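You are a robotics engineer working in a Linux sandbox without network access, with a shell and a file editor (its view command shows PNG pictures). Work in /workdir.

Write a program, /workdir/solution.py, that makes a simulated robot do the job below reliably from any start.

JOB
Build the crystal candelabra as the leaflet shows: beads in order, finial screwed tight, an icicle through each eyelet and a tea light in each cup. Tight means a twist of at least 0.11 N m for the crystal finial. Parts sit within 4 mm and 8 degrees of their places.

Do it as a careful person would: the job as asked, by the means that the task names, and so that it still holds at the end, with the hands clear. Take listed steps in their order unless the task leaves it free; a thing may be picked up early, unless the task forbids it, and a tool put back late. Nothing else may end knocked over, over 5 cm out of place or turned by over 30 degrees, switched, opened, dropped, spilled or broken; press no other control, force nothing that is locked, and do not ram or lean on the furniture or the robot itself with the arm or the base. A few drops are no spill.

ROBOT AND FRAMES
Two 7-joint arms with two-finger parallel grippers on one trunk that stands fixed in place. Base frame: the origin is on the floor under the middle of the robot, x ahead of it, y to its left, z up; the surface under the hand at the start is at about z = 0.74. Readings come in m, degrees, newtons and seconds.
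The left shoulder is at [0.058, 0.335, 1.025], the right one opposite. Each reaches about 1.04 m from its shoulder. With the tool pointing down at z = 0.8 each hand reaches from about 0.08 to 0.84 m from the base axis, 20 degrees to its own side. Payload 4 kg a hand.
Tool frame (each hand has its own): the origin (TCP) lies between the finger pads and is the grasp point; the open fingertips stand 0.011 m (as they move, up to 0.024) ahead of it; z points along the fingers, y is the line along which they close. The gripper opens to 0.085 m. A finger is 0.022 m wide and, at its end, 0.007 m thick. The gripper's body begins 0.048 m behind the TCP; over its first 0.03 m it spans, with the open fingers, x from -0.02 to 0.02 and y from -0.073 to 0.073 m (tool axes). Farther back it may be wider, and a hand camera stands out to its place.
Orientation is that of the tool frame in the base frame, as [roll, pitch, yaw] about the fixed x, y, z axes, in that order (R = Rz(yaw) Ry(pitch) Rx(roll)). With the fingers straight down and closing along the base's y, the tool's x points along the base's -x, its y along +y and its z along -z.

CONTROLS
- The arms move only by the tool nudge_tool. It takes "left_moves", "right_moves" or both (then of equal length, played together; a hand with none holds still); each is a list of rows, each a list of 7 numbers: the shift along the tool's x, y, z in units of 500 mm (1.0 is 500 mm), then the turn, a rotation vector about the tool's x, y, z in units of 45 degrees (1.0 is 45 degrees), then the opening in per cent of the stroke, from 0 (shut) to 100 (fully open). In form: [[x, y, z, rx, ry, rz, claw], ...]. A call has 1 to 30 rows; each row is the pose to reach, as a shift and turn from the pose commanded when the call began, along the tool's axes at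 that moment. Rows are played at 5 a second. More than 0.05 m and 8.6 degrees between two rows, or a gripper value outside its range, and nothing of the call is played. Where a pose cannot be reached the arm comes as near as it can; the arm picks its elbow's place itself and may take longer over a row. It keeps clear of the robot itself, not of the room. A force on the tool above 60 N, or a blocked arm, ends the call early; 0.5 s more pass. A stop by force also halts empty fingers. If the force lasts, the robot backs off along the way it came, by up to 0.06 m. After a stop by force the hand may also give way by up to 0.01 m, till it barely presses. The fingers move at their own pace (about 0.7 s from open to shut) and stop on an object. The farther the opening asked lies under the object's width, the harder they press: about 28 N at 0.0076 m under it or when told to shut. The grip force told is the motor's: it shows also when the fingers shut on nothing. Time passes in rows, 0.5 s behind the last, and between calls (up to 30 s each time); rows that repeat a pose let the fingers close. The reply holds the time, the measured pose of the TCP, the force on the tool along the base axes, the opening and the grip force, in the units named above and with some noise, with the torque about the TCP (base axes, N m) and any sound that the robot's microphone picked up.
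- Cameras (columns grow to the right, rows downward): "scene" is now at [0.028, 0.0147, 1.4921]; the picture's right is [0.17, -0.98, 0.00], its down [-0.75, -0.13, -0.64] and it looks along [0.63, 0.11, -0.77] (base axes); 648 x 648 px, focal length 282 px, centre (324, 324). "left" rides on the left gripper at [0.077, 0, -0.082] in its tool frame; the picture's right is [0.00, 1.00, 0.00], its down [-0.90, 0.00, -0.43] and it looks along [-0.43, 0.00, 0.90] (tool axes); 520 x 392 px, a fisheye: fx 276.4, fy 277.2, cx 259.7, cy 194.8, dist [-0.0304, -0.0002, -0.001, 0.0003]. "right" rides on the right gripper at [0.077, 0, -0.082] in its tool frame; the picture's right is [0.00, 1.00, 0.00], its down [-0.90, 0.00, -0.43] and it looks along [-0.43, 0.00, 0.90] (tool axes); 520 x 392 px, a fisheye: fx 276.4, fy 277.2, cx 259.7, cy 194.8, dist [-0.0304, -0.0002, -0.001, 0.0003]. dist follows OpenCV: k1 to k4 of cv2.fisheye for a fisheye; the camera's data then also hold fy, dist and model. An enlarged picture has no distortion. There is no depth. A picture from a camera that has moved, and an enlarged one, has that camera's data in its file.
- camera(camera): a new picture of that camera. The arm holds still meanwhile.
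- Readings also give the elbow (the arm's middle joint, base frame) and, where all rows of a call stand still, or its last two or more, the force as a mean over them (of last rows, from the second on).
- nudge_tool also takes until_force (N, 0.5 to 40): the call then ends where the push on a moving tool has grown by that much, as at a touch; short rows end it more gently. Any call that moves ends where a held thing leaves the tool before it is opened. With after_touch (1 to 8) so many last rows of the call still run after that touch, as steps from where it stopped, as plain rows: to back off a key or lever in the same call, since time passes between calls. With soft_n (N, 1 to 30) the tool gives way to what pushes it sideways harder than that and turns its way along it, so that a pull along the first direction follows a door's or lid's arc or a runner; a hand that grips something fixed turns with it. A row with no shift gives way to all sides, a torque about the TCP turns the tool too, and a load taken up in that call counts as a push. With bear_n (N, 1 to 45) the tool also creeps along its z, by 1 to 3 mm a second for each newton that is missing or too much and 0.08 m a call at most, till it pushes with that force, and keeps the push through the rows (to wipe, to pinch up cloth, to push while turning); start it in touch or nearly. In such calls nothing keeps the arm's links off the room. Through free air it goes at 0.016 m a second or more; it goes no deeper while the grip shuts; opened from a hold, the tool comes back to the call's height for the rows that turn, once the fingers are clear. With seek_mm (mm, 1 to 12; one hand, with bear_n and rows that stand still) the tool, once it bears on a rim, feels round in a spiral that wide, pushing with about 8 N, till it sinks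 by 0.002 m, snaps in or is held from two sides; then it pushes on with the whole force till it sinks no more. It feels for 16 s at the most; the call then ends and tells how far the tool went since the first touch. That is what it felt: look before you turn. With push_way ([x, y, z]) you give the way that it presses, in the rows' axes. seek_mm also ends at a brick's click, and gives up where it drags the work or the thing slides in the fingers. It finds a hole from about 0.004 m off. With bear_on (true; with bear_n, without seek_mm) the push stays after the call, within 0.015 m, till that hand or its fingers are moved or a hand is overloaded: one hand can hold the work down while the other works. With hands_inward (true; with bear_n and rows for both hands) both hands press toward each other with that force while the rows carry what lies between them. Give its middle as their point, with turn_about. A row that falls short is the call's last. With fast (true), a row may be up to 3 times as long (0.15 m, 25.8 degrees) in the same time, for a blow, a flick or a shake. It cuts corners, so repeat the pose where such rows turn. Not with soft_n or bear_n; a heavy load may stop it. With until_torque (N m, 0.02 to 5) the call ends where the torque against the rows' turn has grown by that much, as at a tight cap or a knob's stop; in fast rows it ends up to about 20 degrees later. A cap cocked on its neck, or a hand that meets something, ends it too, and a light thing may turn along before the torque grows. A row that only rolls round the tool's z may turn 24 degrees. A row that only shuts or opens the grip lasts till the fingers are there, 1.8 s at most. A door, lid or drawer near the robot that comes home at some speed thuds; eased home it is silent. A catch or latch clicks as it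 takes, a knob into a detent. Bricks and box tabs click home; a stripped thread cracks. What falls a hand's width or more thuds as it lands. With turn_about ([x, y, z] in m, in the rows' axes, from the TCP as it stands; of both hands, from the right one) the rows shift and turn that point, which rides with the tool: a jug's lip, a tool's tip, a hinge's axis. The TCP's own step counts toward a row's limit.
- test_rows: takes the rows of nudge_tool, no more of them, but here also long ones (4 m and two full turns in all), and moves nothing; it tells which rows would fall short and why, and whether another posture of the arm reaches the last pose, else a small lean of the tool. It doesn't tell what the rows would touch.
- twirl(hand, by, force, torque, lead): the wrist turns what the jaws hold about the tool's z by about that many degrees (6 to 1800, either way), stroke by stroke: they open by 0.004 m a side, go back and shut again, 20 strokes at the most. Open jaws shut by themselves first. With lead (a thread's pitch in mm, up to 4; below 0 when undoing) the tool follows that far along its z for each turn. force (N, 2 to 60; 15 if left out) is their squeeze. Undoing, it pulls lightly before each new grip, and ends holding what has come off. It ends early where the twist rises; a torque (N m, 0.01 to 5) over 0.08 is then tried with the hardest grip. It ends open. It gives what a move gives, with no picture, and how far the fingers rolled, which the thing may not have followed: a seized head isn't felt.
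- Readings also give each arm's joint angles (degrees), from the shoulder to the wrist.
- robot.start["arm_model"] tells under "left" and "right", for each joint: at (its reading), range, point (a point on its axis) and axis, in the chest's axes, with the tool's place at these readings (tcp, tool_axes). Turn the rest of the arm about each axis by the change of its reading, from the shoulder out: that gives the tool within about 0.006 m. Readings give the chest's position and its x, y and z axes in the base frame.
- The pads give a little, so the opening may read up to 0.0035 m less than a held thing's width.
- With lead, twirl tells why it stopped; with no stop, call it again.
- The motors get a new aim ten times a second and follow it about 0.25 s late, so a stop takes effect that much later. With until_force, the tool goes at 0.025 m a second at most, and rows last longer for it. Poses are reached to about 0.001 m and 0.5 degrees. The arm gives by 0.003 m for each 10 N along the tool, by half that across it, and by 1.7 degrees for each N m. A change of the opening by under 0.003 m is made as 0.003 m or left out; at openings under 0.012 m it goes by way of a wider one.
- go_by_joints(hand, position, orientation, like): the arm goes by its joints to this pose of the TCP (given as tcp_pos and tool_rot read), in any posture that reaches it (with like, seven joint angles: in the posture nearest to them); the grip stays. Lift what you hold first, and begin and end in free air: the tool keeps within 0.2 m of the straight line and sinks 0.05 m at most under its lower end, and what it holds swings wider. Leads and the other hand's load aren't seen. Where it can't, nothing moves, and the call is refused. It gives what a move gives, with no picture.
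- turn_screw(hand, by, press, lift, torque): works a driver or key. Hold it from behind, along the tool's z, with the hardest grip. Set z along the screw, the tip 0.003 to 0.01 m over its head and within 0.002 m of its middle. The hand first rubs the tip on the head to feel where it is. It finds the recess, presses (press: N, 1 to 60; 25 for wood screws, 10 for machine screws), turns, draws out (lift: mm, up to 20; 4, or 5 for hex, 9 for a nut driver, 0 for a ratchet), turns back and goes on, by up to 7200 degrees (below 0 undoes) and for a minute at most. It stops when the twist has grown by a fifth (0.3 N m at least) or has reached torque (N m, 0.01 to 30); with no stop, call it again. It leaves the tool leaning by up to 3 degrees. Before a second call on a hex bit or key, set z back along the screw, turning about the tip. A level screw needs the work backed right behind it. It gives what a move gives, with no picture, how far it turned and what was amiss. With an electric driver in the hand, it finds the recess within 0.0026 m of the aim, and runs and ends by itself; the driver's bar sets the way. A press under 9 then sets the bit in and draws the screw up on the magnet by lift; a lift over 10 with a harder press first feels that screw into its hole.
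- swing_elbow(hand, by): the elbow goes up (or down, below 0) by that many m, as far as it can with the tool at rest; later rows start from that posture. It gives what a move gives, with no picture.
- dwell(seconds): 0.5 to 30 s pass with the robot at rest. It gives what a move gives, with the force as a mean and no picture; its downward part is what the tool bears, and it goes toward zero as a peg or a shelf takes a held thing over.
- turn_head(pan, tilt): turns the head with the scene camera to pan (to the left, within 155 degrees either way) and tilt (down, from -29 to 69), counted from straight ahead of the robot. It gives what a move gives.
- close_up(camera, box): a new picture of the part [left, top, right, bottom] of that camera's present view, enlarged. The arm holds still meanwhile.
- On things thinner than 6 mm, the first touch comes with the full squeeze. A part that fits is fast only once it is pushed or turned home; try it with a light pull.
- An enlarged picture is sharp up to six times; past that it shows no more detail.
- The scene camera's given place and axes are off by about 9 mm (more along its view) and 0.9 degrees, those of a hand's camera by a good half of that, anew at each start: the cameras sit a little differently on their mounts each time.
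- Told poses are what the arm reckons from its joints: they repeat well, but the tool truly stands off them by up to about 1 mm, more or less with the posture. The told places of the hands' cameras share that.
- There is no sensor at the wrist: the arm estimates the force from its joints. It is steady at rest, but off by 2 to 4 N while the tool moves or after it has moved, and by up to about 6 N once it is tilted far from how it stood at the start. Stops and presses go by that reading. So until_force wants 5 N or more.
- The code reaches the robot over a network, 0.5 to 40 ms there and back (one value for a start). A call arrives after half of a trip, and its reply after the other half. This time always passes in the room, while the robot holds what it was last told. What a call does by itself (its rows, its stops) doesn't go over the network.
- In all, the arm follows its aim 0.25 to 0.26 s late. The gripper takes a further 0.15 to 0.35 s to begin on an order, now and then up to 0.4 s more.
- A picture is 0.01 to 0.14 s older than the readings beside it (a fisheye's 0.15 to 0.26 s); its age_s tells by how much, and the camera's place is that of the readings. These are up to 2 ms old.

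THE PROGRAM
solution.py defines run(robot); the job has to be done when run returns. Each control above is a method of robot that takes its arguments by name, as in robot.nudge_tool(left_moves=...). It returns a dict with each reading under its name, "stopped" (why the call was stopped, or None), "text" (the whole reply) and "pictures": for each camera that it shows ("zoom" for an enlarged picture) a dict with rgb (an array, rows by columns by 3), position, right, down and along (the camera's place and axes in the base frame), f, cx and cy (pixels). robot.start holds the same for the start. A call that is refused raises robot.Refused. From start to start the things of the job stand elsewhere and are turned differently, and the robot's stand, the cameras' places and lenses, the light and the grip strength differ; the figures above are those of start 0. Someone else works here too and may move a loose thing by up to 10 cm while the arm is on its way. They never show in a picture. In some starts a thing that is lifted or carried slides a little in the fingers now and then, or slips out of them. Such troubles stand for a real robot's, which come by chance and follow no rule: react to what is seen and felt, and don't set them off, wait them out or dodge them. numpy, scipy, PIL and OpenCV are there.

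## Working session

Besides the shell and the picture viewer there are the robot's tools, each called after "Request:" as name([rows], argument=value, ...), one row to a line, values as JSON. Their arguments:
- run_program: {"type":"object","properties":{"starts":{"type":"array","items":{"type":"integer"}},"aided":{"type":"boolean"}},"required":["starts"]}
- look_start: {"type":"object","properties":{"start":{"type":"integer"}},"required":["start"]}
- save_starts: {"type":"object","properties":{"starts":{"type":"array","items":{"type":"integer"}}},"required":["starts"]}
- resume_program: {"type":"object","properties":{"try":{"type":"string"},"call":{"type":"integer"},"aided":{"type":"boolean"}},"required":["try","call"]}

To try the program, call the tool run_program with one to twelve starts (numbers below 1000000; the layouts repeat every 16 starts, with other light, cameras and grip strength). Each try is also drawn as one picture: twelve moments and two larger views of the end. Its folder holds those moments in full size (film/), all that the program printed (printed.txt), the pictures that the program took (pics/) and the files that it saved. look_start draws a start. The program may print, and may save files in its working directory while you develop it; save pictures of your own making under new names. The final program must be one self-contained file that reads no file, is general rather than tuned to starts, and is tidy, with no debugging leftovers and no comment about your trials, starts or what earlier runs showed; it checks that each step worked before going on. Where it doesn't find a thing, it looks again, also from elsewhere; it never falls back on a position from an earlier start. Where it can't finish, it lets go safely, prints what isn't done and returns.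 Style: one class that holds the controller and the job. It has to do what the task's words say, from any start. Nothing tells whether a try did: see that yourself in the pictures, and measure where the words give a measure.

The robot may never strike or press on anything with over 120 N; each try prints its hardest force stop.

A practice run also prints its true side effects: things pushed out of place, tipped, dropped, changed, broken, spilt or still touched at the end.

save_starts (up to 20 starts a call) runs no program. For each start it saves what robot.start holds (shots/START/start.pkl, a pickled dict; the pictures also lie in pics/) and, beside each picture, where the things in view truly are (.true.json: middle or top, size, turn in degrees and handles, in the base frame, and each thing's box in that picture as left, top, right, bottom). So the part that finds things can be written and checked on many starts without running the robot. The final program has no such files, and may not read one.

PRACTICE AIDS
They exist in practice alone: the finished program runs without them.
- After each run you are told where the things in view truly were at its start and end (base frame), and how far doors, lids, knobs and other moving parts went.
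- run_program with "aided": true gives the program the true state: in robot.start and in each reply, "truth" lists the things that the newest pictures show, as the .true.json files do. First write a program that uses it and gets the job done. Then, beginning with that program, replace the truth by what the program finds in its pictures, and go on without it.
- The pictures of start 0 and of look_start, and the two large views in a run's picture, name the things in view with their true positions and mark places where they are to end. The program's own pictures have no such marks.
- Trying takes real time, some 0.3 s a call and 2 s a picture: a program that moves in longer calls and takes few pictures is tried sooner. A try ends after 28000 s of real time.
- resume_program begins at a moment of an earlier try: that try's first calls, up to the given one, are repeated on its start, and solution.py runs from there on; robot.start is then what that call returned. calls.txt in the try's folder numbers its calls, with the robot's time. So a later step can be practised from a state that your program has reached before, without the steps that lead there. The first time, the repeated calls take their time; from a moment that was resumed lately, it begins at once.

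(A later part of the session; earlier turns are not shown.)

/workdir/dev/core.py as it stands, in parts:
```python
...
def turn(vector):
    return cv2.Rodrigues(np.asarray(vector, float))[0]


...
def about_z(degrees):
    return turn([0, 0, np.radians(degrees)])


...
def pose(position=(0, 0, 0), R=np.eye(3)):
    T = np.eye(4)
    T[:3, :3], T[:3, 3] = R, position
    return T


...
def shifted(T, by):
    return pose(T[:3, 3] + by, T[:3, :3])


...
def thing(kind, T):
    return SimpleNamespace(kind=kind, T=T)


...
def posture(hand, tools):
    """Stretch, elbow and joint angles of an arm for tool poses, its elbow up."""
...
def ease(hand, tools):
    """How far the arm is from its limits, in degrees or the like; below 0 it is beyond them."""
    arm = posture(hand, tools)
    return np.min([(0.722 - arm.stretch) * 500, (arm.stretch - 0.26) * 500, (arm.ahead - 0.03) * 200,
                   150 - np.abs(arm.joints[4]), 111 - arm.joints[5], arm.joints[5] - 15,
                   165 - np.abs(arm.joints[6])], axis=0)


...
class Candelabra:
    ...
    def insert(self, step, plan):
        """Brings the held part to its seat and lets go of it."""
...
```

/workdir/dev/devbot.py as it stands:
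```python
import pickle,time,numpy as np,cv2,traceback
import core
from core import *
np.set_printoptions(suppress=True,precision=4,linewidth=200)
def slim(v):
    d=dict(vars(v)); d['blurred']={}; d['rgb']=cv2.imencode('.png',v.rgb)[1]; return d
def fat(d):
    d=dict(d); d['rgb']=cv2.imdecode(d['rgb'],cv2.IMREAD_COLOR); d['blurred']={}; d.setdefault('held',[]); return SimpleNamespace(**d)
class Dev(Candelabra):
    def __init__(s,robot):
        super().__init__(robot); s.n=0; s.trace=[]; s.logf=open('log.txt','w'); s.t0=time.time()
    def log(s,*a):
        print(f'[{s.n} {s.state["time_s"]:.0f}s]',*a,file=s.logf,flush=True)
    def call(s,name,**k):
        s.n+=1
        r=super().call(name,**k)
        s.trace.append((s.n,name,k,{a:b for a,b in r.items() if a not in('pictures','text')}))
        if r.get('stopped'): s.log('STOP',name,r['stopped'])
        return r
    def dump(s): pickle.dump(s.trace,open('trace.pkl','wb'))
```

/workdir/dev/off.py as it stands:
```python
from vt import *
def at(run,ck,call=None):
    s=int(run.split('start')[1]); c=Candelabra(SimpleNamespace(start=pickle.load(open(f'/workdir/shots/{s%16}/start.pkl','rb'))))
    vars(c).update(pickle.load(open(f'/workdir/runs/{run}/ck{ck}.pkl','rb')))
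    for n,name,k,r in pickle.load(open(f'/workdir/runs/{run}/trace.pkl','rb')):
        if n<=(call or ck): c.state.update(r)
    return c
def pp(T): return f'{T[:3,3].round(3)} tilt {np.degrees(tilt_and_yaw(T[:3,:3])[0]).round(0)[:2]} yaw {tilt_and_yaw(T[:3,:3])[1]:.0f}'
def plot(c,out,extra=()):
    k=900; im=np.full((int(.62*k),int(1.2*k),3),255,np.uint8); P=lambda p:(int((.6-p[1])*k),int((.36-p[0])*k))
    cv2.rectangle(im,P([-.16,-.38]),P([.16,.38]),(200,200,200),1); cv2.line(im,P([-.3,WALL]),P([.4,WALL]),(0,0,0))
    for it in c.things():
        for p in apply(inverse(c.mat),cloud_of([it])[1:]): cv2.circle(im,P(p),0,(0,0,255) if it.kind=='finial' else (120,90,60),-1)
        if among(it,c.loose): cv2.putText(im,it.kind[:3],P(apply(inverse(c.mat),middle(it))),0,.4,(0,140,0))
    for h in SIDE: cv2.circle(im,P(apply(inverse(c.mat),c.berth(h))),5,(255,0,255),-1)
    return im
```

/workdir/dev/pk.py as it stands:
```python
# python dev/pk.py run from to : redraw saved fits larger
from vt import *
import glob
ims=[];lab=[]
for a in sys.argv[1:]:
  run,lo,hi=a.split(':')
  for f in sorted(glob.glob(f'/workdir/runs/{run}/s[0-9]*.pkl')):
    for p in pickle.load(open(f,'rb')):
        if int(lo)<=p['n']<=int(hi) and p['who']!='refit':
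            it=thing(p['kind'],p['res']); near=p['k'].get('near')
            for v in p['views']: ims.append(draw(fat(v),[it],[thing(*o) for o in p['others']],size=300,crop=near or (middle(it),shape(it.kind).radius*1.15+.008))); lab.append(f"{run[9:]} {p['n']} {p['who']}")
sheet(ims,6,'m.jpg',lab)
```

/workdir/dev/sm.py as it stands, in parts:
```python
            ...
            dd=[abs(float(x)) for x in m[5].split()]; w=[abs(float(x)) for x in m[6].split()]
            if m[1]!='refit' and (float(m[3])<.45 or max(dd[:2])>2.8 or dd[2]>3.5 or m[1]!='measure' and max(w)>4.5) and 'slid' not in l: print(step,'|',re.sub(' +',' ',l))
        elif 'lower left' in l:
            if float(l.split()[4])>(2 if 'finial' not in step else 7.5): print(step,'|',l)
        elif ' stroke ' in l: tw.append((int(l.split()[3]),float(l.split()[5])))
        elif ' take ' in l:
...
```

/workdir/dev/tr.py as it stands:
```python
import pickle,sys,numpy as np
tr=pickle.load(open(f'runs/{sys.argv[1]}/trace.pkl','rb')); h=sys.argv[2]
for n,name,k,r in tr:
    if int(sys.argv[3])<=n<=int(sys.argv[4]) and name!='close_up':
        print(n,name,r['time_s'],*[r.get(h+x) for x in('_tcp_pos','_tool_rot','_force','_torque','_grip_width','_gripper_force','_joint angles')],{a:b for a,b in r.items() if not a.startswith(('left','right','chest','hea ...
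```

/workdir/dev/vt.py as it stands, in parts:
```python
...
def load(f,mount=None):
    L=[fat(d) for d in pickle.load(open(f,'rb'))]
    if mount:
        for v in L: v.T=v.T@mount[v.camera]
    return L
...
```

```bash
cd /workdir && sed -i "s/m\[1\]!='measure' and/m[1] not in('measure',) and/" dev/sm.py; for s in 19 21 22 24 26 29; do python dev/sm.py 021 $s | cut -c1-170 | head -32; done
```

```text
== 021_start19
1 foot | [128 101s]   measured -1.00 tilt 0 d[ 0.1 -1.1  1. ]
1 foot | [133 110s] fit take foot 0.35 n122 d[-0.1 0.5 0. ] w[-0. 0. -0.]
1 foot | [147 129s] STOP nudge_tool stopped in row 11 (right hand): the force on the tool changed by as much as was asked; the commanded pose now lies on the r
1 foot | [147 129s]  lower left 152.3 off [ 0.4 -1.1] [-0.8, 0.1, 2.0]
1 foot | [156 138s] STOP nudge_tool stopped in row 11 (right hand): the force on the tool changed by as much as was asked; the commanded pose now lies on the r
1 foot | [156 138s]  lower left 154.1 off [0.6 0. ] [0.2, 1.0, 2.0]
1 foot | [165 147s] STOP nudge_tool stopped in row 6 (right hand): the force on the tool changed by as much as was asked; the commanded pose now lies on the ro
1 foot | [165 147s]  lower left 169.3 off [ 1.3 -1.2] [-0.3, -1.4, 3.8]
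1 foot | [174 156s] STOP nudge_tool stopped in row 12 (right hand): the force on the tool changed by as much as was asked; the commanded pose now lies on the r
1 foot | [174 156s]  lower left 153.2 off [0.1 0.2] [1.0, 0.6, 0.4]
1 foot | [175 158s] T: the foot does not go in
1 foot | [292 253s]   measured -1.00 tilt 0 d[ 0.1 -1.2  0.8]
2 bead | [319 296s]   measured -1.00 tilt 0 d[ 2.4 -2.  -1. ]
3 spacer | [347 343s]   measured -1.00 tilt 0 d[-0.8 -0.1 -1.7]
4 ball | [375 382s]   measured -1.00 tilt 0 d[-0.3 -0.7  0.1]
5 spacer | [402 425s] fit measure spacer 0.80 n408 d[-3.5 0.8 -2.1] w[0.6 0.3 0. ]
5 spacer | [402 425s]   measured -1.00 tilt 0 d[-3.5  0.7 -2.2]
6 crown | [426 462s]   measured 0.56 tilt 0 d[ 0.5 -0.8 -0.4]
7 bead | [452 504s]   measured -1.00 tilt 0 d[ 0.1 -0.4 -1.7]
8 finial | [479 543s]   measured 0.67 tilt 88 d[-1.4 -0.7 -0.9]
8 finial | [499 576s]   measured -1.00 tilt 0 d[ 0.4  0.5 -1.8]
9 icicle | [671 893s]   measured -1.00 tilt 0 d[-0.2 -0.6  1. ]
10 icicle | [695 928s]   measured -1.00 tilt 0 d[ 0.4 -0.7  0.4]
11 icicle | [722 969s]   measured -1.00 tilt 0 d[ 2.7 -1.   0.7]
11 icicle | [737 994s]  lower left 2.3 off [0.2 0.2] [1.6, 0.6, 4.8]
12 icicle | [748 1008s]   measured -1.00 tilt 0 d[ 2.7 -1.   0.7]
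13 cup | [776 1052s]   measured -1.00 tilt 0 d[-0.6 -1.2 -0.4]
14 cup | [804 1093s]   measured 0.81 tilt 49 d[ 0.  -1.9 -1.7]
15 cup | [832 1133s]   measured -1.00 tilt 0 d[-0.6 -0.4 -1.8]
16 cup | [859 1170s]   measured -1.00 tilt 0 d[-0.3 -0.9 -2. ]
17 light | [886 1208s]   measured -1.00 tilt 0 d[ 2.5 -1.4 -2.5]
== 021_start21
1 foot | [126 99s]   measured -1.00 tilt 0 d[ 0.5  0.8 -2.3]
1 foot | [142 130s] STOP nudge_tool stopped in row 19 (right hand): the force on the tool changed by as much as was asked; the commanded pose now lies on the r
2 bead | [155 148s]   measured -1.00 tilt 0 d[-1.1 -1.  -1.9]
3 spacer | [182 191s] fit measure spacer 0.71 n413 d[-0.2 -0.2 -4. ] w[-0.4 0.5 -0.3]
3 spacer | [182 191s]   measured -1.00 tilt 0 d[-0.2 -0.2 -4. ]
4 ball | [209 229s]   measured -1.00 tilt 0 d[ 0.7  0.4 -1.6]
5 spacer | [235 267s]   measured -1.00 tilt 0 d[-0.5  1.1 -2.5]
5 spacer | [249 291s] STOP nudge_tool stopped in row 25 (right hand): the force on the tool changed by as much as was asked; the commanded pose now lies on the r
6 crown | [262 309s]   measured 0.51 tilt 0 d[ 0.3  0.4 -1.3]
7 bead | [288 350s]   measured -1.00 tilt 0 d[-0.3 -0.7 -1.4]
8 finial | [314 388s]   measured 0.60 tilt 85 d[-0.7 -0.8 -2. ]
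8 finial | [335 419s]   measured -1.00 tilt 0 d[ 0.2 -0.1 -2.5]
9 icicle | [515 748s]   measured -1.00 tilt 0 d[ 0.5 -0.4  0.3]
9 icicle | [527 766s] fit check_grip icicle 0.44 n69 d[ 0.5 -0.1 0.1] w[0. 0.6 0. ]
10 icicle | [540 785s]   measured -1.00 tilt 0 d[-0.7 -0.7 -0.1]
11 icicle | [564 818s]   measured -1.00 tilt 0 d[-0.3 -0.7 -0.2]
11 icicle | [567 825s] fit take icicle 0.00 n0 d[0. 0. 0.] w[0. 0. 0.]
11 icicle | [567 825s] T: the icicle is not where it was
11 icicle | [665 892s]   measured -1.00 tilt 0 d[ 0.5  0.3 -0.3]
12 icicle | [689 930s]   measured -1.00 tilt 0 d[ 0.3 -0.  -0.1]
13 cup | [715 974s]   measured -1.00 tilt 0 d[-0.8 -0.5 -0.9]
13 cup | [731 1002s] STOP nudge_tool stopped in row 12 (right hand): the force on the tool changed by as much as was asked; the commanded pose now lies on the 
14 cup | [743 1018s]   measured -1.00 tilt 0 d[-0.8 -0.4 -1.8]
15 cup | [769 1058s]   measured -1.00 tilt 0 d[-0.1 -0.4 -1.5]
16 cup | [794 1097s]   measured 0.65 tilt 47 d[ 0.6 -0.2 -1.6]
17 light | [821 1137s]   measured -1.00 tilt 0 d[-0.9  0.7 -1.8]
18 light | [847 1178s]   measured -1.00 tilt 0 d[-0.1 -0.6 -1.7]
19 light | [871 1210s]   measured 0.71 tilt 20 d[-0.2 -0.5 -1.5]
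20 light | [895 1244s]   measured -1.00 tilt 0 d[-0.6 -0.3 -1.7]
inspect | [1017 1328s] fit in_place light 0.65 n492 d[0.4 3.1 4.8] w[-3.9 1. -0.1]
inspect | [1017 1328s] T: a light has left its place
== 021_start22
1 foot | [124 91s]   measured -1.00 tilt 0 d[-1.8 -1.1  1.2]
2 bead | [160 147s]   measured -1.00 tilt 0 d[ 1.3 -0.5  1.5]
2 bead | [172 166s] fit find_seat base 0.68 n142 d[ 3.6 1.6 -0.3] w[-0. 0. 0.]
3 spacer | [187 190s]   measured -1.00 tilt 0 d[0.7 0.9 0.4]
4 ball | [212 228s] fit measure ball 0.39 n278 d[1.8 0.4 0.3] w[-1.2 -1.4 1. ]
4 ball | [212 228s]   measured -1.00 tilt 0 d[1.8 0.4 0.2]
5 spacer | [240 271s]   measured -1.00 tilt 0 d[-0.1 -1.8  1.2]
6 crown | [266 317s]   measured 0.57 tilt 0 d[0.1 0.4 2.1]
7 bead | [291 358s]   measured -1.00 tilt 0 d[ 0.3 -1.6  1.3]
8 finial | [316 396s]   measured 0.56 tilt 86 d[1.9 1.6 3.2]
8 finial | [335 425s]   measured -1.00 tilt 0 d[-0.6 -2.5  0.8]
9 icicle | [503 727s]   measured -1.00 tilt 0 d[ 2.2 -0.   0.5]
10 icicle | [529 770s]   measured -1.00 tilt 0 d[-0.3 -1.   0.8]
10 icicle | [543 794s] STOP nudge_tool stopped in row 18 (left hand): the force on the tool changed by as much as was asked; the commanded pose now lies on the ro
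10 icicle | [543 794s]  lower left 2.9 off [-0.  -0.1] [-1.6, 0.1, 1.2]
11 icicle | [553 806s]   measured -1.00 tilt 0 d[-1.3 -0.2  0.5]
12 icicle | [577 844s]   measured -1.00 tilt 0 d[-0.2 -1.4  0.6]
13 cup | [601 885s]   measured -1.00 tilt 0 d[ 0.1 -0.7  1.2]
14 cup | [625 922s]   measured -1.00 tilt 0 d[-0.  -0.7  1.4]
15 cup | [651 960s]   measured -1.00 tilt 0 d[ 1.6 -1.1  1.4]
16 cup | [677 996s]   measured 0.64 tilt 33 d[-0.5 -2.3  0.9]
17 light | [703 1035s]   measured -1.00 tilt 0 d[ 0.4 -2.1  1.2]
18 light | [730 1075s]   measured 0.83 tilt 17 d[0.4 0.9 0.7]
19 light | [757 1114s]   measured 0.73 tilt 23 d[-1.9 -1.8 -1.2]
20 light | [783 1151s]   measured 0.82 tilt 16 d[-1.2 -0.6  0.8]
inspect | [905 1239s] fit in_place cup 0.60 n826 d[ 3.6 -2.3 -0.5] w[-4.8 -5.8 0.5]
inspect | [905 1239s] fit in_place light 0.65 n541 d[-1.3 -3.1 0.2] w[ 1. 1.3 -0.7]
inspect | [905 1239s] T: a cup has left its place
19 cup | [1016 1306s] T: the cup cannot be reached
19 cup | [1121 1387s] T: the cup cannot be reached
[1221 1462s] w missing {'light': 1}
== 021_start24
1 foot | [124 82s]   measured -1.00 tilt 0 d[-0.4  1.  -0.5]
2 bead | [154 126s]   measured -1.00 tilt 0 d[-0.4  0.2  0.2]
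3 spacer | [181 180s]   measured 0.75 tilt 20 d[-0.3  0.3 -0.3]
4 ball | [208 226s]   measured -1.00 tilt 0 d[-0.   0.2  1.5]
5 spacer | [234 265s]   measured -1.00 tilt 0 d[-0.3 -0.4 -0.2]
6 crown | [260 309s]   measured 0.55 tilt 0 d[0.7 0.3 1.7]
7 bead | [280 341s] take bead [ 0.381 -0.057 0.757] tilt 92 aside right 45 5.8
7 bead | [290 359s]   measured 0.74 tilt 89 d[ 0.2 -0.3 -0.6]
7 bead | [311 396s]   measured -1.00 tilt 0 d[-0.  -0.7 -1.9]
8 finial | [336 433s]   measured 0.64 tilt 88 d[ 0.8  0.1 -0.2]
8 finial | [355 462s]   measured 0.62 tilt 94 d[-0.4 -0.9 -0.1]
8 finial | [355 462s]  took None
8 finial | [362 473s]   measured 0.59 tilt 87 d[-0.1  0.4 -0.8]
8 finial | [382 504s]   measured 0.50 tilt 85 d[ 1.5  2.6 -1.5]
8 finial | [402 537s]   measured -1.00 tilt 0 d[-0.1  0.1 -0.6]
9 icicle | [578 868s]   measured -1.00 tilt 0 d[-0.1 -0.8  0.1]
10 icicle | [602 902s]   measured -1.00 tilt 0 d[ 0.4 -0.6  0.4]
11 icicle | [626 939s]   measured -1.00 tilt 0 d[-0.5 -1.7  0. ]
12 icicle | [650 976s]   measured -1.00 tilt 0 d[ 1.3 -1.3  0.4]
12 icicle | [670 1010s] fit in_place icicle 0.67 n154 d[0.2 1.9 3.6] w[ 0.9 0.4 -0. ]
13 cup | [675 1022s]   measured -1.00 tilt 0 d[ 1.6  0.6 -0.4]
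14 cup | [702 1069s]   measured -1.00 tilt 0 d[ 0.5 -0.1 -0.1]
15 cup | [731 1113s]   measured -1.00 tilt 0 d[ 0.6 -0.3 -0.2]
16 cup | [757 1152s]   measured -1.00 tilt 0 d[-0.3 -0.5  0.6]
17 light | [783 1190s]   measured -1.00 tilt 0 d[-0.5  0.4  0.3]
18 light | [807 1225s]   measured -1.00 tilt 0 d[0.2 1.  0.4]
19 light | [833 1263s]   measured 0.70 tilt 16 d[-1.4 -0.8 -1.4]
20 light | [858 1298s]   measured -1.00 tilt 0 d[-0.4  0.7 -0.2]
inspect | [970 1388s] PRINT The candelabra is built.
  twist 0.04 [(2160, 0.04), (2175, 0.11), (2190, 0.17), (2205, 0.27)]
== 021_start26
1 foot | [121 82s]   measured -1.00 tilt 0 d[-0.9  1.1  0.5]
1 foot | [127 92s] T: the foot slipped out
1 foot | [235 183s]   measured -1.00 tilt 0 d[-0.5  0.8 -0.2]
2 bead | [265 240s]   measured -1.00 tilt 0 d[-1.3  0.5  1.2]
3 spacer | [292 285s]   measured -1.00 tilt 0 d[-1.   0.6 -1.4]
3 spacer | [302 302s] fit find_seat base 0.38 n205 d[1.1 0.3 0.6] w[-0. -0. -0.]
3 spacer | [306 307s] STOP nudge_tool stopped in row 12 (left hand): the force on the tool changed by as much as was asked; the commanded pose now lies on the ro
3 spacer | [306 307s]  lower left 44.8 off [-0.3  0.1] [2.1, 0.1, 0.2]
3 spacer | [311 312s] fit find_seat base 0.39 n208 d[-0. 0.1 -0.1] w[-0. -0. 0.]
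4 ball | [327 336s]   measured -1.00 tilt 0 d[-0.7  0.1  2. ]
5 spacer | [357 387s]   measured -1.00 tilt 0 d[-1.   0.4  0.4]
6 crown | [383 436s]   measured 0.50 tilt 0 d[-0.6  0.9  0.9]
7 bead | [410 480s]   measured -1.00 tilt 0 d[-0.8  0.4  1.2]
8 finial | [438 521s]   measured 0.62 tilt 92 d[-0.3 -0.2  0.7]
8 finial | [463 558s]   measured 0.63 tilt 87 d[-1.7 -0.5  1.3]
8 finial | [484 599s]   measured -1.00 tilt 0 d[-0.3  1.5  1.1]
9 icicle | [648 910s]   measured -1.00 tilt 0 d[-0.6  0.1  0.5]
9 icicle | [662 934s] STOP nudge_tool stopped in row 19 (left hand): the force on the tool changed by as much as was asked; the commanded pose now lies on the ro
10 icicle | [672 946s]   measured -1.00 tilt 0 d[0.2 0.2 0.6]
11 icicle | [696 982s]   measured -1.00 tilt 0 d[0.8 0.3 0.6]
11 icicle | [710 1008s] STOP nudge_tool stopped in row 19 (left hand): the force on the tool changed by as much as was asked; the commanded pose now lies on the r
12 icicle | [720 1021s]   measured -1.00 tilt 0 d[1.2 0.4 0.7]
13 cup | [744 1060s]   measured -1.00 tilt 0 d[ 1.  -0.   0.7]
14 cup | [775 1108s]   measured -1.00 tilt 0 d[0.8 0.6 0.8]
14 cup | [784 1125s] HEARD thud
14 cup | [784 1125s] T: the cup slipped out
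14 cup | [893 1197s]   measured -1.00 tilt 0 d[-0.6  0.   0.6]
15 cup | [919 1236s]   measured -1.00 tilt 0 d[ 1.8 -0.1  1.2]
16 cup | [945 1271s]   measured 0.75 tilt 49 d[ 0.1 -0.8  1.7]
17 light | [978 1322s]   measured 0.73 tilt 22 d[-0.6  1.1  0.8]
18 light | [1007 1368s]   measured -1.00 tilt 0 d[-0.5 -0.9  0.9]
== 021_start29
1 foot | [128 83s]   measured -1.00 tilt 0 d[ 1.2 -1.  -0.9]
2 bead | [159 133s]   measured -1.00 tilt 0 d[ 0.2 -0.2 -1.2]
3 spacer | [188 183s]   measured -1.00 tilt 0 d[ 0.3 -0.2 -2. ]
4 ball | [215 221s]   measured -1.00 tilt 0 d[ 0.6 -0.3 -0.3]
5 spacer | [242 260s]   measured -1.00 tilt 0 d[ 0.   0.3 -1.2]
6 crown | [269 306s]   measured 0.60 tilt 0 d[-0.2 -0.3 -0.1]
7 bead | [295 345s]   measured -1.00 tilt 0 d[ 0.8 -0.4 -0.6]
8 finial | [320 382s]   measured 0.70 tilt 92 d[ 0.6 -0.2 -2.3]
8 finial | [338 408s]   measured 0.56 tilt 86 d[-1.   1.5 -0.9]
8 finial | [348 426s] fit check_grip finial 0.41 n92 d[-0.5 0. 0.4] w[0. 0.5 0. ]
8 finial | [356 437s]   measured -1.00 tilt 0 d[-0.4  1.1 -2. ]
9 icicle | [522 739s]   measured -1.00 tilt 0 d[0.1 0.1 0.4]
10 icicle | [546 776s]   measured -1.00 tilt 0 d[ 0.6 -1.  -0.1]
11 icicle | [570 813s]   measured -1.00 tilt 0 d[0.6 0.1 0.4]
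12 icicle | [597 857s]   measured -1.00 tilt 0 d[0.4 1.8 0.9]
12 icicle | [612 884s]  lower left 2.2 off [-0.2  0.4] [-0.3, -1.3, 4.2]
13 cup | [623 897s]   measured -1.00 tilt 0 d[ 0.2  0.6 -0. ]
14 cup | [654 942s]   measured -1.00 tilt 0 d[ 0.8 -1.2 -0.1]
15 cup | [680 981s]   measured -1.00 tilt 0 d[ 1.  -0.  -0.7]
16 cup | [705 1016s]   measured -1.00 tilt 0 d[ 0.9 -0.3 -0.9]
17 light | [731 1054s]   measured -1.00 tilt 0 d[-0.   1.  -1.6]
18 light | [758 1094s]   measured -1.00 tilt 0 d[ 0.8 -0.3 -0.5]
19 light | [782 1127s]   measured 0.78 tilt 16 d[ 1.2  0.4 -0.8]
20 light | [810 1169s]   measured -1.00 tilt 0 d[-0.3  1.  -1.4]
inspect | [926 1258s] PRINT The candelabra is built.
  twist 0.07 [(2130, 0.01), (2145, 0.06), (2160, 0.01), (2175, 0.24)]
```

```bash
cd /workdir && sed -i "s/        elif ' stroke ' in l:/        elif ' measured ' in l or 'changed by as much' in l: pass\n        elif ' stroke ' in l:/" dev/sm.py; python dev/sm.py 021 19 | tail -n +8| cut -c1-170; python dev/sm.py 021 21 | tail -n +6| cut -c1-170;python dev/sm.py 021 22 | tail -n +7| cut -c1-170; python dev/sm.py 021 26 | tail -n +8| cut -c1-170; python dev/pk.py 021_start19:128:174 021_start19:292:312
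```

```text
5 spacer | [402 425s] fit measure spacer 0.80 n408 d[-3.5 0.8 -2.1] w[0.6 0.3 0. ]
11 icicle | [737 994s]  lower left 2.3 off [0.2 0.2] [1.6, 0.6, 4.8]
20 light | [963 1316s] take light [0.425 0.467 0.764] tilt 19 aside left -24 2.2
20 light | [992 1362s] fit measure light 0.66 n383 d[ 3.2 -0.3 -3. ] w[-1.9 1.6 -0. ]
inspect | [1122 1451s] PRINT The candelabra is built.
  twist 0.08 [(2145, -0.02), (2160, 0.07), (2175, 0.11), (2190, 0.26)]
inspect | [1017 1328s] fit in_place light 0.65 n492 d[0.4 3.1 4.8] w[-3.9 1. -0.1]
inspect | [1017 1328s] T: a light has left its place
20 light | [1125 1417s] fit measure light 0.02 n383 d[1.3 0.7 2.8] w[ 0.9 -7.6 0.9]
20 light | [1125 1417s] T: the light is not where it was
20 light | [1222 1476s] T: the light cannot be reached
20 light | [1329 1548s] T: the light cannot be reached
20 light | [1431 1616s] T: the light cannot be reached
20 light | [1432 1626s] PRINT Not done: light
  twist 0.06 [(2175, 0.13), (2190, 0.08), (2205, 0.19), (2220, 0.47)]
inspect | [905 1239s] T: a cup has left its place
19 cup | [1016 1306s] T: the cup cannot be reached
19 cup | [1121 1387s] T: the cup cannot be reached
[1221 1462s] w missing {'light': 1}
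19 cup | [1221 1462s] T: the cup cannot be reached
19 cup | [1335 1559s] T: the cup cannot be reached
19 cup | [1336 1582s] PRINT Not done: cup, light
  twist 0.07 [(2145, 0.02), (2160, 0.06), (2175, 0.13), (2190, 0.3)]
19 light | [1031 1406s] T: the right hand did not arrive (None)
19 light | [1142 1486s] T: the right hand did not arrive (None)
19 light | [1250 1569s] T: the right hand did not arrive (None)
19 light | [1361 1644s] T: the right hand did not arrive (None)
19 light | [1478 1740s] T: the right hand did not arrive (None)
19 light | [1589 1837s] T: the right hand did not arrive (None)
19 light | [1701 1917s] T: the right hand did not arrive (None)
19 light | [1809 1997s] T: the right hand did not arrive (None)
19 light | [1813 2005s] PRINT Not done: light, light
  twist 0.05 [(2130, 0.01), (2145, 0.01), (2160, 0.08), (2175, 0.3)]
```

View /workdir/m.jpg

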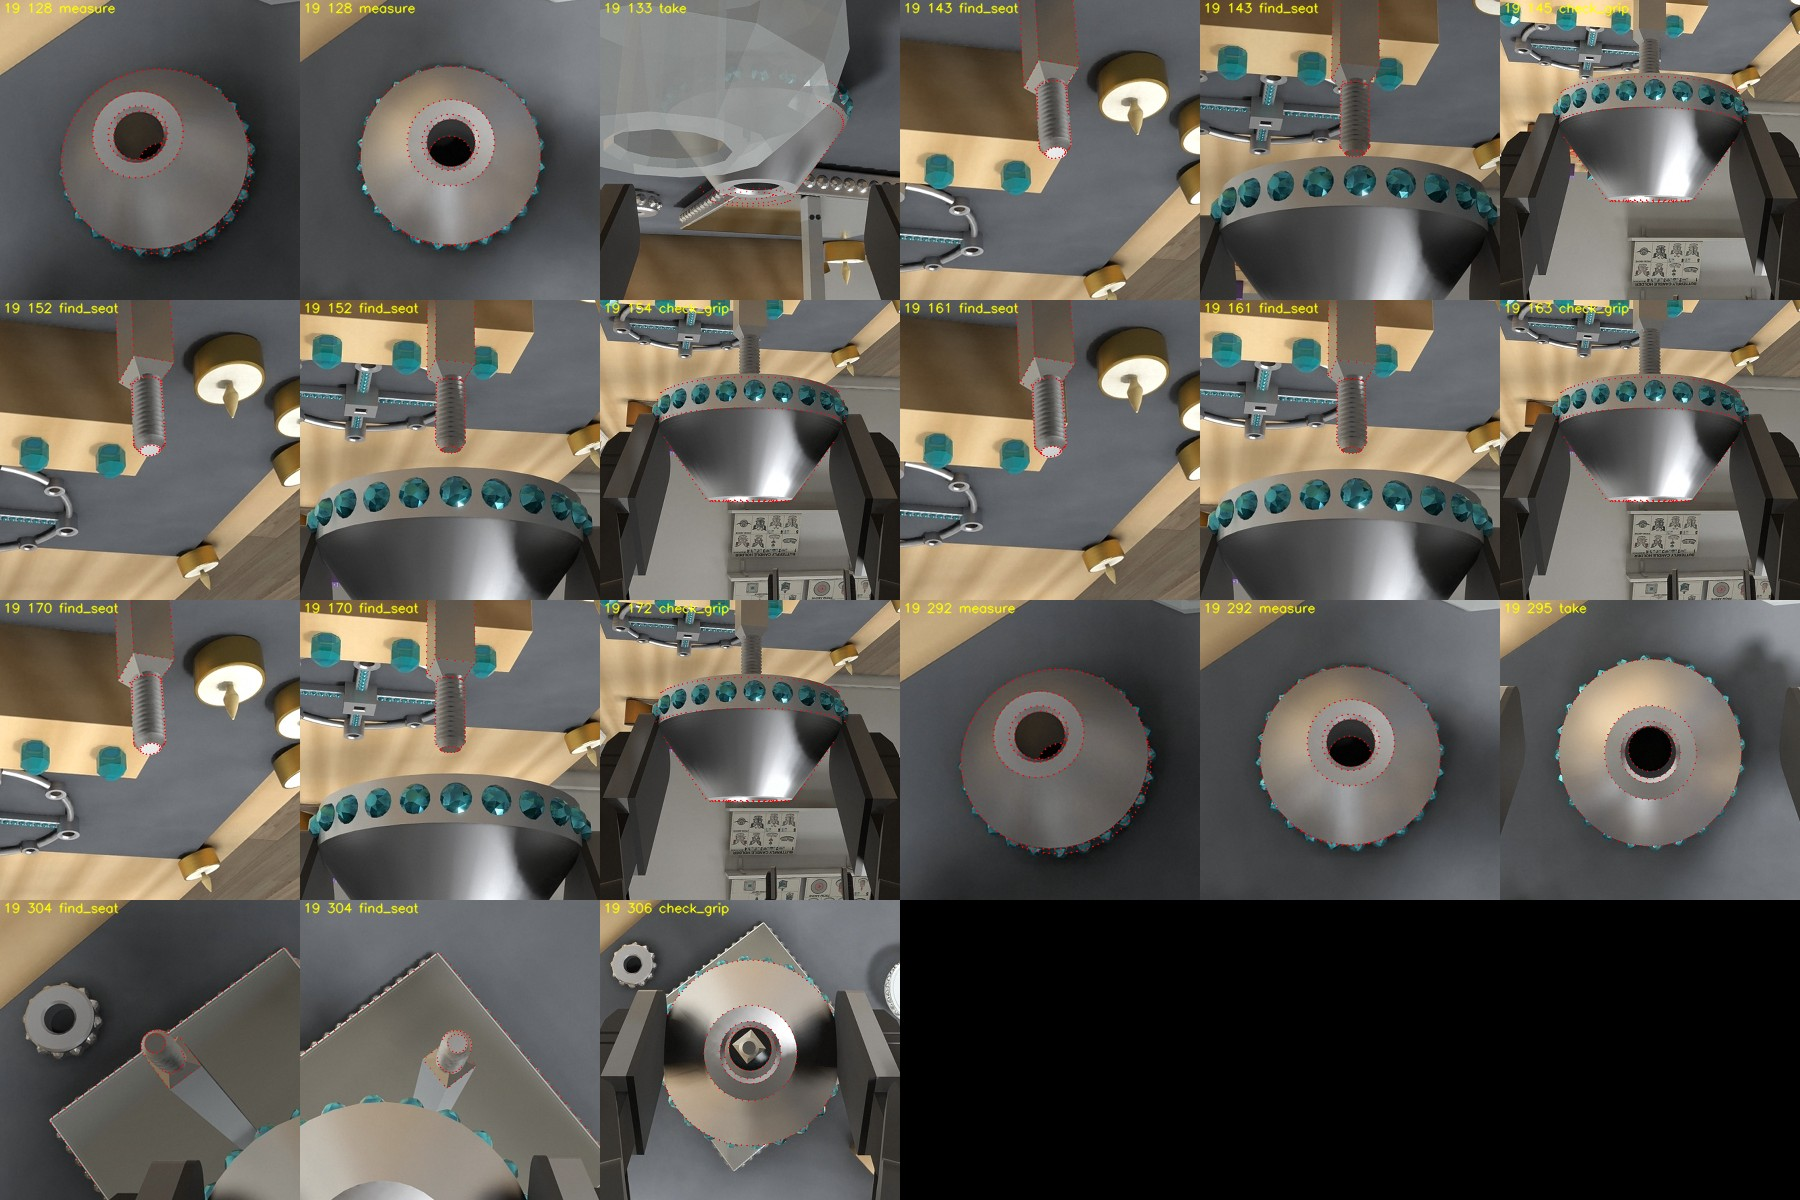

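```bash
cd /workdir && grep -A12 "STEP 19" runs/021_start26/log.txt | grep -v "refit" | cut -c1-200 | head -16; python dev/tr.py 021_start26 right 1025 1033 | cut -c1-200; python dev/tr.py 021_start26 right 1138 1143 | cut -c1-200; python - <<'EOF'
import sys; sys.path.insert(0,'/workdir/dev')
from off import *
tr=pickle.load(open('runs/021_start26/trace.pkl','rb'))
for n in (1031,1142,1250,1361,1478):
    _,name,k,r=tr[n-1]; p=tr[n-2][3]
    if 'right_tcp_pos' not in p: p=tr[n-3][3]
    T0=pose(p['right_tcp_pos'],Rotation.from_euler('xyz',p['right_tool_rot'],degrees=True).as_matrix()); x=k['right_moves'][-1]
    T=T0@pose(np.array(x[:3])*.5,turn(np.radians(np.array(x[3:6])*45)))
    print(n,pp(T),r['right_tcp_pos'],ease('right',T).round(),np.round(posture('right',T).joints),r['right_joint angles'],'L',r['left_tcp_pos'])
print([(j['range']) for j in pickle.load(open('shots/10/start.pkl','rb'))['arm_model']['right']['joints']] if 'joints' in pickle.load(open('shots/10/start.pkl','rb'))['arm_model']['right'] else '')
EOF
```

```text
[1029 1401s] STEP 19 light real 3438 cpu 94
[1029 1401s] take light [0.311 0.337 0.764] tilt 21 seat right 0 1.6
[1031 1406s] PRINT Looking again: the right hand did not arrive (None)
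[1135 1464s] world light[0.311, 0.337]@20 light[0.278, 0.457]@16 base[0.546, 0.184] missing {}
[1135 1464s] STEP 19 light real 3567 cpu 104
[1135 1464s] take light [0.311 0.337 0.764] tilt 20 seat right 0 1.9
[1142 1486s] PRINT Looking again: the right hand did not arrive (None)
[1242 1545s] world light[0.311, 0.337]@21 light[0.278, 0.457]@16 base[0.547, 0.184] missing {}
[1242 1545s] STEP 19 light real 3704 cpu 112
[1242 1545s] take light [0.311 0.337 0.764] tilt 21 seat right 0 2.0
[1250 1569s] PRINT Looking again: the right hand did not arrive (None)
[1357 1628s] world light[0.279, 0.457]@18 light[0.312, 0.337]@22 base[0.546, 0.185] missing {}
[1357 1628s] STEP 19 light real 3847 cpu 121
[1357 1628s] take light [0.312 0.337 0.765] tilt 22 seat right 0 2.0
[1361 1644s] PRINT Looking again: the right hand did not arrive (None)
[1464 1707s] world light[0.311, 0.337]@21 light[0.279, 0.457]@16 base[0.546, 0.184] missing {}
1025 nudge_tool 1397.7 [0.5155, 0.2391, 1.0112] [179.9, -24.0, 63.1] [-1.0, 0.1, -2.2] [0.15, -0.26, -0.04] 0.0468 0.0 [44.5, 44.8, -10.6, 51.3, 2.9, 60.8, 11.6] {}
1026 nudge_tool 1399.4 [0.5336, 0.1856, 1.0136] [179.9, -24.0, 63.1] [-0.7, 0.7, -1.4] [-0.06, -0.04, -0.14] 0.0468 0.0 [38.3, 40.6, -12.3, 59.2, 1.4, 57.8, 16.5] {}
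1028 nudge_tool 1401.0 [0.5164, 0.2387, 1.013] [-179.8, -24.0, 63.1] [-0.3, 0.4, -1.9] [0.05, -0.1, -0.01] 0.0468 0.0 [44.3, 44.9, -11.0, 50.8, 2.8, 61.3, 11.9] {}
1030 nudge_tool 1404.6 [0.2601, 0.3219, 0.8709] [-179.9, -20.4, 17.1] [-1.4, -0.2, -0.6] [0.0, -0.12, -0.01] 0.0517 0.0 [86.9, 53.0, 13.9, 59.5, 8.1, 58.7, -66.0] {}
1031 nudge_tool 1405.5 [0.2396, 0.3292, 0.8581] [179.8, -20.7, 13.6] [-0.9, -0.3, -1.4] [0.02, -0.23, 0.07] 0.0517 0.1 [89.6, 55.7, 15.3, 56.6, 7.6, 61.2, -71.4] {}
1032 nudge_tool 1407.8 [0.2384, 0.3288, 0.8582] [179.8, -20.8, 13.7] [-1.2, 0.5, -1.7] [-0.05, -0.24, 0.06] 0.0608 0.1 [89.7, 55.6, 15.3, 56.8, 7.7, 61.1, -71.5] {}
1033 nudge_tool 1408.5 [0.2386, 0.3288, 0.8611] [179.8, -20.8, 13.6] [-0.2, 0.7, -0.3] [-0.07, -0.04, 0.0] 0.0608 0.1 [89.7, 55.4, 15.3, 56.6, 7.7, 61.4, -71.4] {}
1138 nudge_tool 1478.6 [0.4221, 0.0064, 0.9933] [-177.7, -5.6, -7.2] [-0.7, -0.8, -1.0] [0.12, -0.09, -0.02] 0.0524 0.0 [48.2, 23.8, 5.5, 86.4, 0.7, 64.5, -50.7] {}
1139 nudge_tool 1480.7 [0.3888, 0.0979, 0.9602] [175.9, -8.5, 42.2] [-0.9, 0.1, -1.3] [-0.2, -0.11, -0.07] 0.0524 0.0 [53.1, 30.2, -4.1, 83.0, 9.4, 59.9, -18.9] {}
1140 nudge_tool 1482.8 [0.3526, 0.2022, 0.9204] [166.9, -1.5, 97.2] [-1.2, 0.4, -1.0] [-0.01, -0.24, 0.03] 0.0524 0.1 [58.7, 41.6, -14.7, 72.2, 23.5, 61.6, 17.6] {}
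1141 nudge_tool 1485.5 [0.3032, 0.3328, 0.8739] [171.1, 16.3, 165.3] [-0.8, 0.4, -1.5] [-0.13, -0.19, 0.07] 0.0524 0.0 [68.5, 59.2, -24.1, 48.3, 39.9, 71.0, 74.3] {}
1142 nudge_tool 1486.2 [0.3012, 0.3422, 0.8716] [172.1, 17.1, 170.1] [0.2, -0.4, -1.7] [-0.04, -0.06, -0.04] 0.0524 0.0 [69.1, 60.6, -24.7, 46.0, 40.7, 71.7, 79.1] {}
1143 nudge_tool 1487.8 [0.3012, 0.3422, 0.8714] [172.1, 17.1, 170.1] [-0.2, -0.9, -1.7] [0.0, -0.1, -0.02] 0.0612 0.2 [69.1, 60.6, -24.6, 46.0, 40.7, 71.6, 79.1] {}
1031 [0.231 0.332 0.854] tilt [  4. -20.] yaw -168 [0.2396, 0.3292, 0.8581] 33.0 [ 88.  57.   9.  55.  13.  63. -77.] [89.6, 55.7, 15.3, 56.6, 7.6, 61.2, -71.4] L [0.4803, 0.6074, 1.0506]
1142 [0.285 0.385 0.855] tilt [  5. -20.] yaw 14 [0.3012, 0.3422, 0.8716] 5.0 [ 82.  68.   9.  29.  11.  74. 113.] [69.1, 60.6, -24.7, 46.0, 40.7, 71.7, 79.1] L [0.4792, 0.6076, 1.0486]
1250 [0.285 0.386 0.854] tilt [  4. -20.] yaw 12 [0.2994, 0.3458, 0.8678] 4.0 [ 82.  69.   8.  27.  12.  76. 111.] [73.1, 60.9, -15.1, 43.7, 33.0, 71.3, 82.4] L [0.4796, 0.607, 1.0502]
1361 [0.266 0.385 0.854] tilt [  5. -21.] yaw -168 [0.2844, 0.3358, 0.8732] 6.0 [ 84.  68.   9.  31.  13.  74. -72.] [78.7, 57.0, -0.7, 49.4, 19.9, 66.6, -80.1] L [0.4798, 0.6079, 1.0509]
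1478 [0.284 0.33  0.855] tilt [  5. -20.] yaw -166 [0.2836, 0.3299, 0.8549] 32.0 [ 83.  57.   9.  53.  12.  61. -70.] [62.4, 64.5, -48.8, 53.6, 65.2, 76.6, -91.8] L [0.4801, 0.6074, 1.0504]
```

```bash
cd /workdir && python dev/pk.py 021_start26:302:315 021_start22:212:212 021_start21:527:527 021_start21:567:567 021_start29:348:348; grep -h "fit find_seat\|fit check_grip\|lower left" runs/021_start26/log.txt | sed -n '9,16p' | cut -c1-150; python dev/tr.py 021_start26 left 305 307 | cut -c1-170;  grep -h "fit find_seat\|fit check_grip\|lower left" runs/021_start22/log.txt | sed -n '1,4p' | cut -c1-150; grep -h "fit find_seat\|fit check_grip\|lower left" runs/021_start19/log.txt | grep -v slid| sed -n '1,12p' | cut -c1-150
```

```text
[302 302s]   fit find_seat base 0.38 n205 d[1.1 0.3 0.6] w[-0. -0. -0.]
[304 303s]   fit check_grip spacer 0.77 n160 d[ 0.1  0.5 -0.6] w[-0.  -0.3  0. ]
[304 303s]   fit check_grip spacer 0.78 n161 d[ 0.9  0.6 -1.7] w[-0.   0.6  0. ] slid
[306 307s]  lower left 44.8 off [-0.3  0.1] [2.1, 0.1, 0.2]
[311 312s]   fit find_seat base 0.39 n208 d[-0.   0.1 -0.1] w[-0. -0.  0.]
[313 313s]   fit check_grip spacer 0.79 n161 d[ 0.4 -0.1 -0.3] w[ 0.  -0.4  0. ]
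[313 313s]   fit check_grip spacer 0.80 n161 d[ 1.1 -0.1 -1.2] w[-0.   0.2 -0. ] slid
[315 320s]  lower left -0.3 off [-0.2 -0.4] [0.9, -0.1, -2.2]
305 nudge_tool 304.4 [0.5454, 0.1861, 0.9615] [-180.0, 0.2, 12.3] [2.7, 1.2, -2.6] [-0.18, 0.39, -0.01] 0.0265 18.6 [13.6, 30.9, -4.4, 80.8, 2.3, 68.6, -30.6] {}
306 nudge_tool 307.4 [0.5452, 0.1854, 0.9387] [-180.0, 0.0, 12.3] [2.1, 0.1, 0.2] [0.07, 0.32, -0.08] 0.0265 18.6 [13.8, 32.1, -4.2, 83.2, 2.4, 64.8, -30.8] {'stopped': "
307 nudge_tool 308.7 [0.5454, 0.1845, 0.9695] [-179.6, 0.6, 12.3] [2.6, 1.2, -2.2] [-0.15, 0.22, 0.02] 0.0265 19.0 [14.0, 30.9, -4.2, 79.2, 2.3, 70.7, -30.7] {}
[138 113s]   fit find_seat base 0.70 n204 d[-1.4 -1.4  0.2] w[ 0. -0. -0.]
[140 115s]   fit check_grip foot 0.55 n121 d[0.9 1.7 1.4] w[-0.2  3.3  0.3]
[140 115s]   fit check_grip foot 0.67 n159 d[-2.5  1.5  4.8] w[ 0.2  1.4 -0.1] slid
[142 116s]   fit check_grip foot 0.65 n162 d[-0.   0.2  0.2] w[ 0.1 -0.   0. ]
[143 123s]   fit find_seat base 0.68 n222 d[-0.8 -0.5  0.8] w[ 0. -0.  0.]
[145 125s]   fit check_grip foot 0.65 n168 d[1.4 0.5 1.4] w[ 0.1  3.  -0.1]
[147 129s]  lower left 152.3 off [ 0.4 -1.1] [-0.8, 0.1, 2.0]
[152 133s]   fit find_seat base 0.69 n216 d[-0.   0.3 -0.1] w[ 0. -0. -0.]
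[154 134s]   fit check_grip foot 0.67 n167 d[ 0.   0.1 -0. ] w[ 0.   0.2 -0. ]
[156 138s]  lower left 154.1 off [0.6 0. ] [0.2, 1.0, 2.0]
[161 142s]   fit find_seat base 0.69 n221 d[-0.4  0.8 -0.2] w[ 0. -0. -0.]
[163 144s]   fit check_grip foot 0.67 n167 d[0.2 0.2 0.1] w[0.  0.1 0. ]
[165 147s]  lower left 169.3 off [ 1.3 -1.2] [-0.3, -1.4, 3.8]
[170 151s]   fit find_seat base 0.70 n218 d[ 0.2 -0.5  0. ] w[ 0. -0. -0.]
[172 152s]   fit check_grip foot 0.67 n167 d[-0.1 -0.2  0. ] w[ 0.1  0.  -0.1]
[174 156s]  lower left 153.2 off [0.1 0.2] [1.0, 0.6, 0.4]
```

View /workdir/m.jpg

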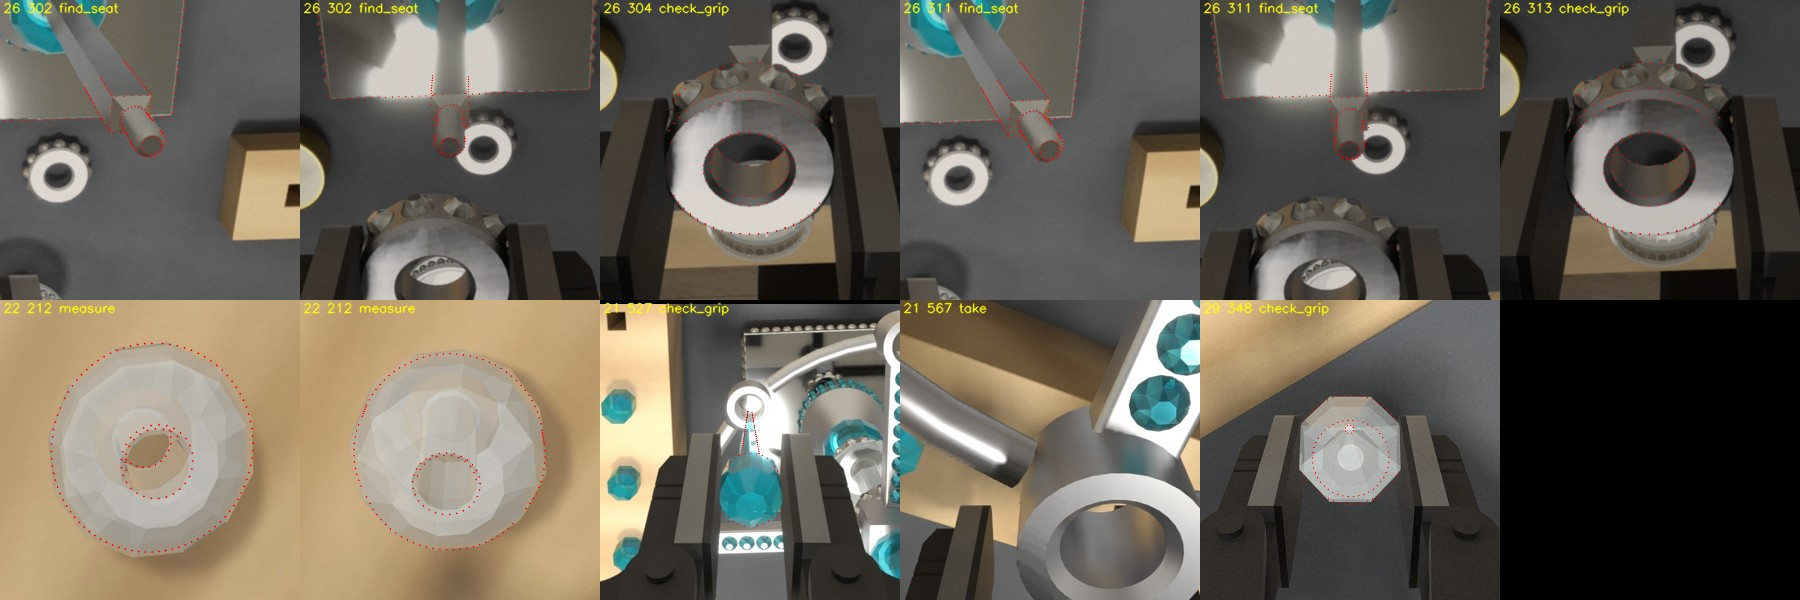

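```bash
cd /workdir && sed -n '/STEP 1 foot/,/STEP 2/p' runs/021_start22/log.txt | cut -c1-130 | tail -12; python dev/tr.py 021_start22 right 141 150 | cut -c1-150; cat > /tmp/t3.py <<'EOF'
import sys; sys.path.insert(0,'/workdir/dev')
from vt import *
import glob,collections
R=collections.defaultdict(list); P=collections.defaultdict(list); rng=np.random.default_rng(0)
for f in sorted(glob.glob('/workdir/runs/021_start*/s[0-9]*.pkl')):
    for p in pickle.load(open(f,'rb')):
        if p['who'] in('measure','find_seat') and p['kind'] in ('base','ball','spacer','cup','crown','finial'):
            V=[fat(v) for v in p['views']]; O=[thing(*o) for o in p['others']]; key=p['who'],p['kind']
            P[key].append(fit(thing(p['kind'],p['item']),V,O,*p['a'],**p['k']).score)
            for i in range(2):
                d=about_z(rng.uniform(0,360))[:,0]*.02; k=dict(p['k'])
                if 'near' in k: k['near']=(k['near'][0]+d,k['near'][1])
                R[key].append(fit(thing(p['kind'],shifted(p['item'],d)),V,O,*p['a'],**k).score)
for k in R: print(k,len(P[k]),'true',np.percentile(P[k],[0,10,50]).round(2),'false',np.percentile(R[k],[50,90,100]).round(2))
EOF
python /tmp/t3.py
```

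```text
[124 91s]   fit measure foot 0.68 n480 d[-1.9 -0.9  1.1] w[-0.7 -0.3  0.8]
[124 91s]   measured -1.00 tilt 0 d[-1.8 -1.1  1.2]
[127 96s]   fit take foot 0.58 n204 d[-0.3 -0.2  0. ] w[-0.   0.   0.3]
[130 101s]  took pitch -45 lift 0 lean 45,45 drop 0 w 0.05 F 24.5
[138 113s]   fit find_seat base 0.70 n204 d[-1.4 -1.4  0.2] w[ 0. -0. -0.]
[140 115s]   fit check_grip foot 0.55 n121 d[0.9 1.7 1.4] w[-0.2  3.3  0.3]
[140 115s]   fit check_grip foot 0.67 n159 d[-2.5  1.5  4.8] w[ 0.2  1.4 -0.1] slid
[142 116s]   fit check_grip foot 0.65 n162 d[-0.   0.2  0.2] w[ 0.1 -0.   0. ]
[142 116s]   fit check_grip foot 0.67 n158 d[-1.2 -0.6  2.2] w[ 0.1  0.1 -0.1] slid
[145 128s]  lower left 0.0 off [-0.1  0.1] [1.1, 0.1, 2.9]
[151 135s]   fit in_place foot 0.62 n456 d[-0.2  0.6 -0.6] w[ 0.9  0.3 -0.1]
[151 135s] STEP 2 bead real 362 cpu 38
141 nudge_tool 116.0 [0.5301, -0.0182, 0.961] [179.8, 46.5, -68.2] [0.7, -2.6, -0.1] [0.2, -0.05, 0.13] 0.0483 18.3 [8.9, 43.8, -2.8, 75.8, -44.9, 76.
143 nudge_tool 117.3 [0.5311, -0.0179, 0.9609] [179.8, 46.5, -68.2] [1.1, -2.6, -0.1] [0.21, -0.06, 0.19] 0.0483 17.6 [9.0, 44.0, -2.8, 75.5, -44.9, 7
144 nudge_tool 123.4 [0.5297, -0.0171, 0.8553] [179.5, 46.2, -68.4] [1.8, -0.4, 1.2] [0.37, -0.05, 0.05] 0.0479 16.6 [8.6, 52.5, -3.8, 80.3, -46.7, 67
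145 nudge_tool 127.7 [0.5304, -0.0179, 0.7867] [179.7, 46.3, -68.5] [1.1, 0.1, 2.9] [0.29, 0.2, 0.16] 0.0479 19.9 [7.9, 59.3, -4.8, 80.7, -48.2, 61.8,
146 nudge_tool 129.8 [0.5304, -0.0179, 0.7867] [179.5, 46.4, -68.7] [2.3, -1.9, -0.1] [0.13, 0.16, 0.32] 0.0581 0.0 [7.9, 59.4, -4.8, 80.6, -48.2, 61.
147 nudge_tool 131.6 [0.5472, -0.0594, 0.8471] [179.8, 46.2, -68.3] [-0.8, -1.2, -0.7] [0.21, -0.18, -0.04] 0.0581 0.1 [4.6, 54.2, -3.1, 77.8, -44.9, 
148 nudge_tool 133.2 [0.5286, -0.0224, 0.8729] [179.7, 46.2, -68.3] [-0.5, -1.4, 1.4] [-0.06, -0.2, 0.07] 0.0581 0.0 [8.0, 50.6, -4.0, 80.4, -46.0, 68
150 nudge_tool 134.7 [0.5472, -0.0577, 0.8483] [179.7, 46.2, -68.3] [1.1, -2.1, 1.2] [0.21, 0.03, 0.24] 0.0581 0.1 [4.7, 54.2, -3.2, 77.7, -44.8, 70.3
('find_seat', 'base') 53 true [0.37 0.53 0.65] false [0.15 0.27 0.42]
('measure', 'spacer') 12 true [0.65 0.71 0.76] false [0.09 0.12 0.13]
('measure', 'ball') 6 true [0.38 0.54 0.7 ] false [0.07 0.07 0.11]
('measure', 'crown') 6 true [0.5  0.5  0.55] false [0.14 0.15 0.15]
('measure', 'finial') 17 true [0.41 0.53 0.63] false [0.1  0.16 0.23]
('find_seat', 'crown') 48 true [0.57 0.6  0.7 ] false [0.12 0.18 0.25]
('measure', 'cup') 25 true [0.61 0.64 0.73] false [0.09 0.12 0.13]
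('find_seat', 'cup') 22 true [0.65 0.69 0.74] false [0.1  0.15 0.25]
```

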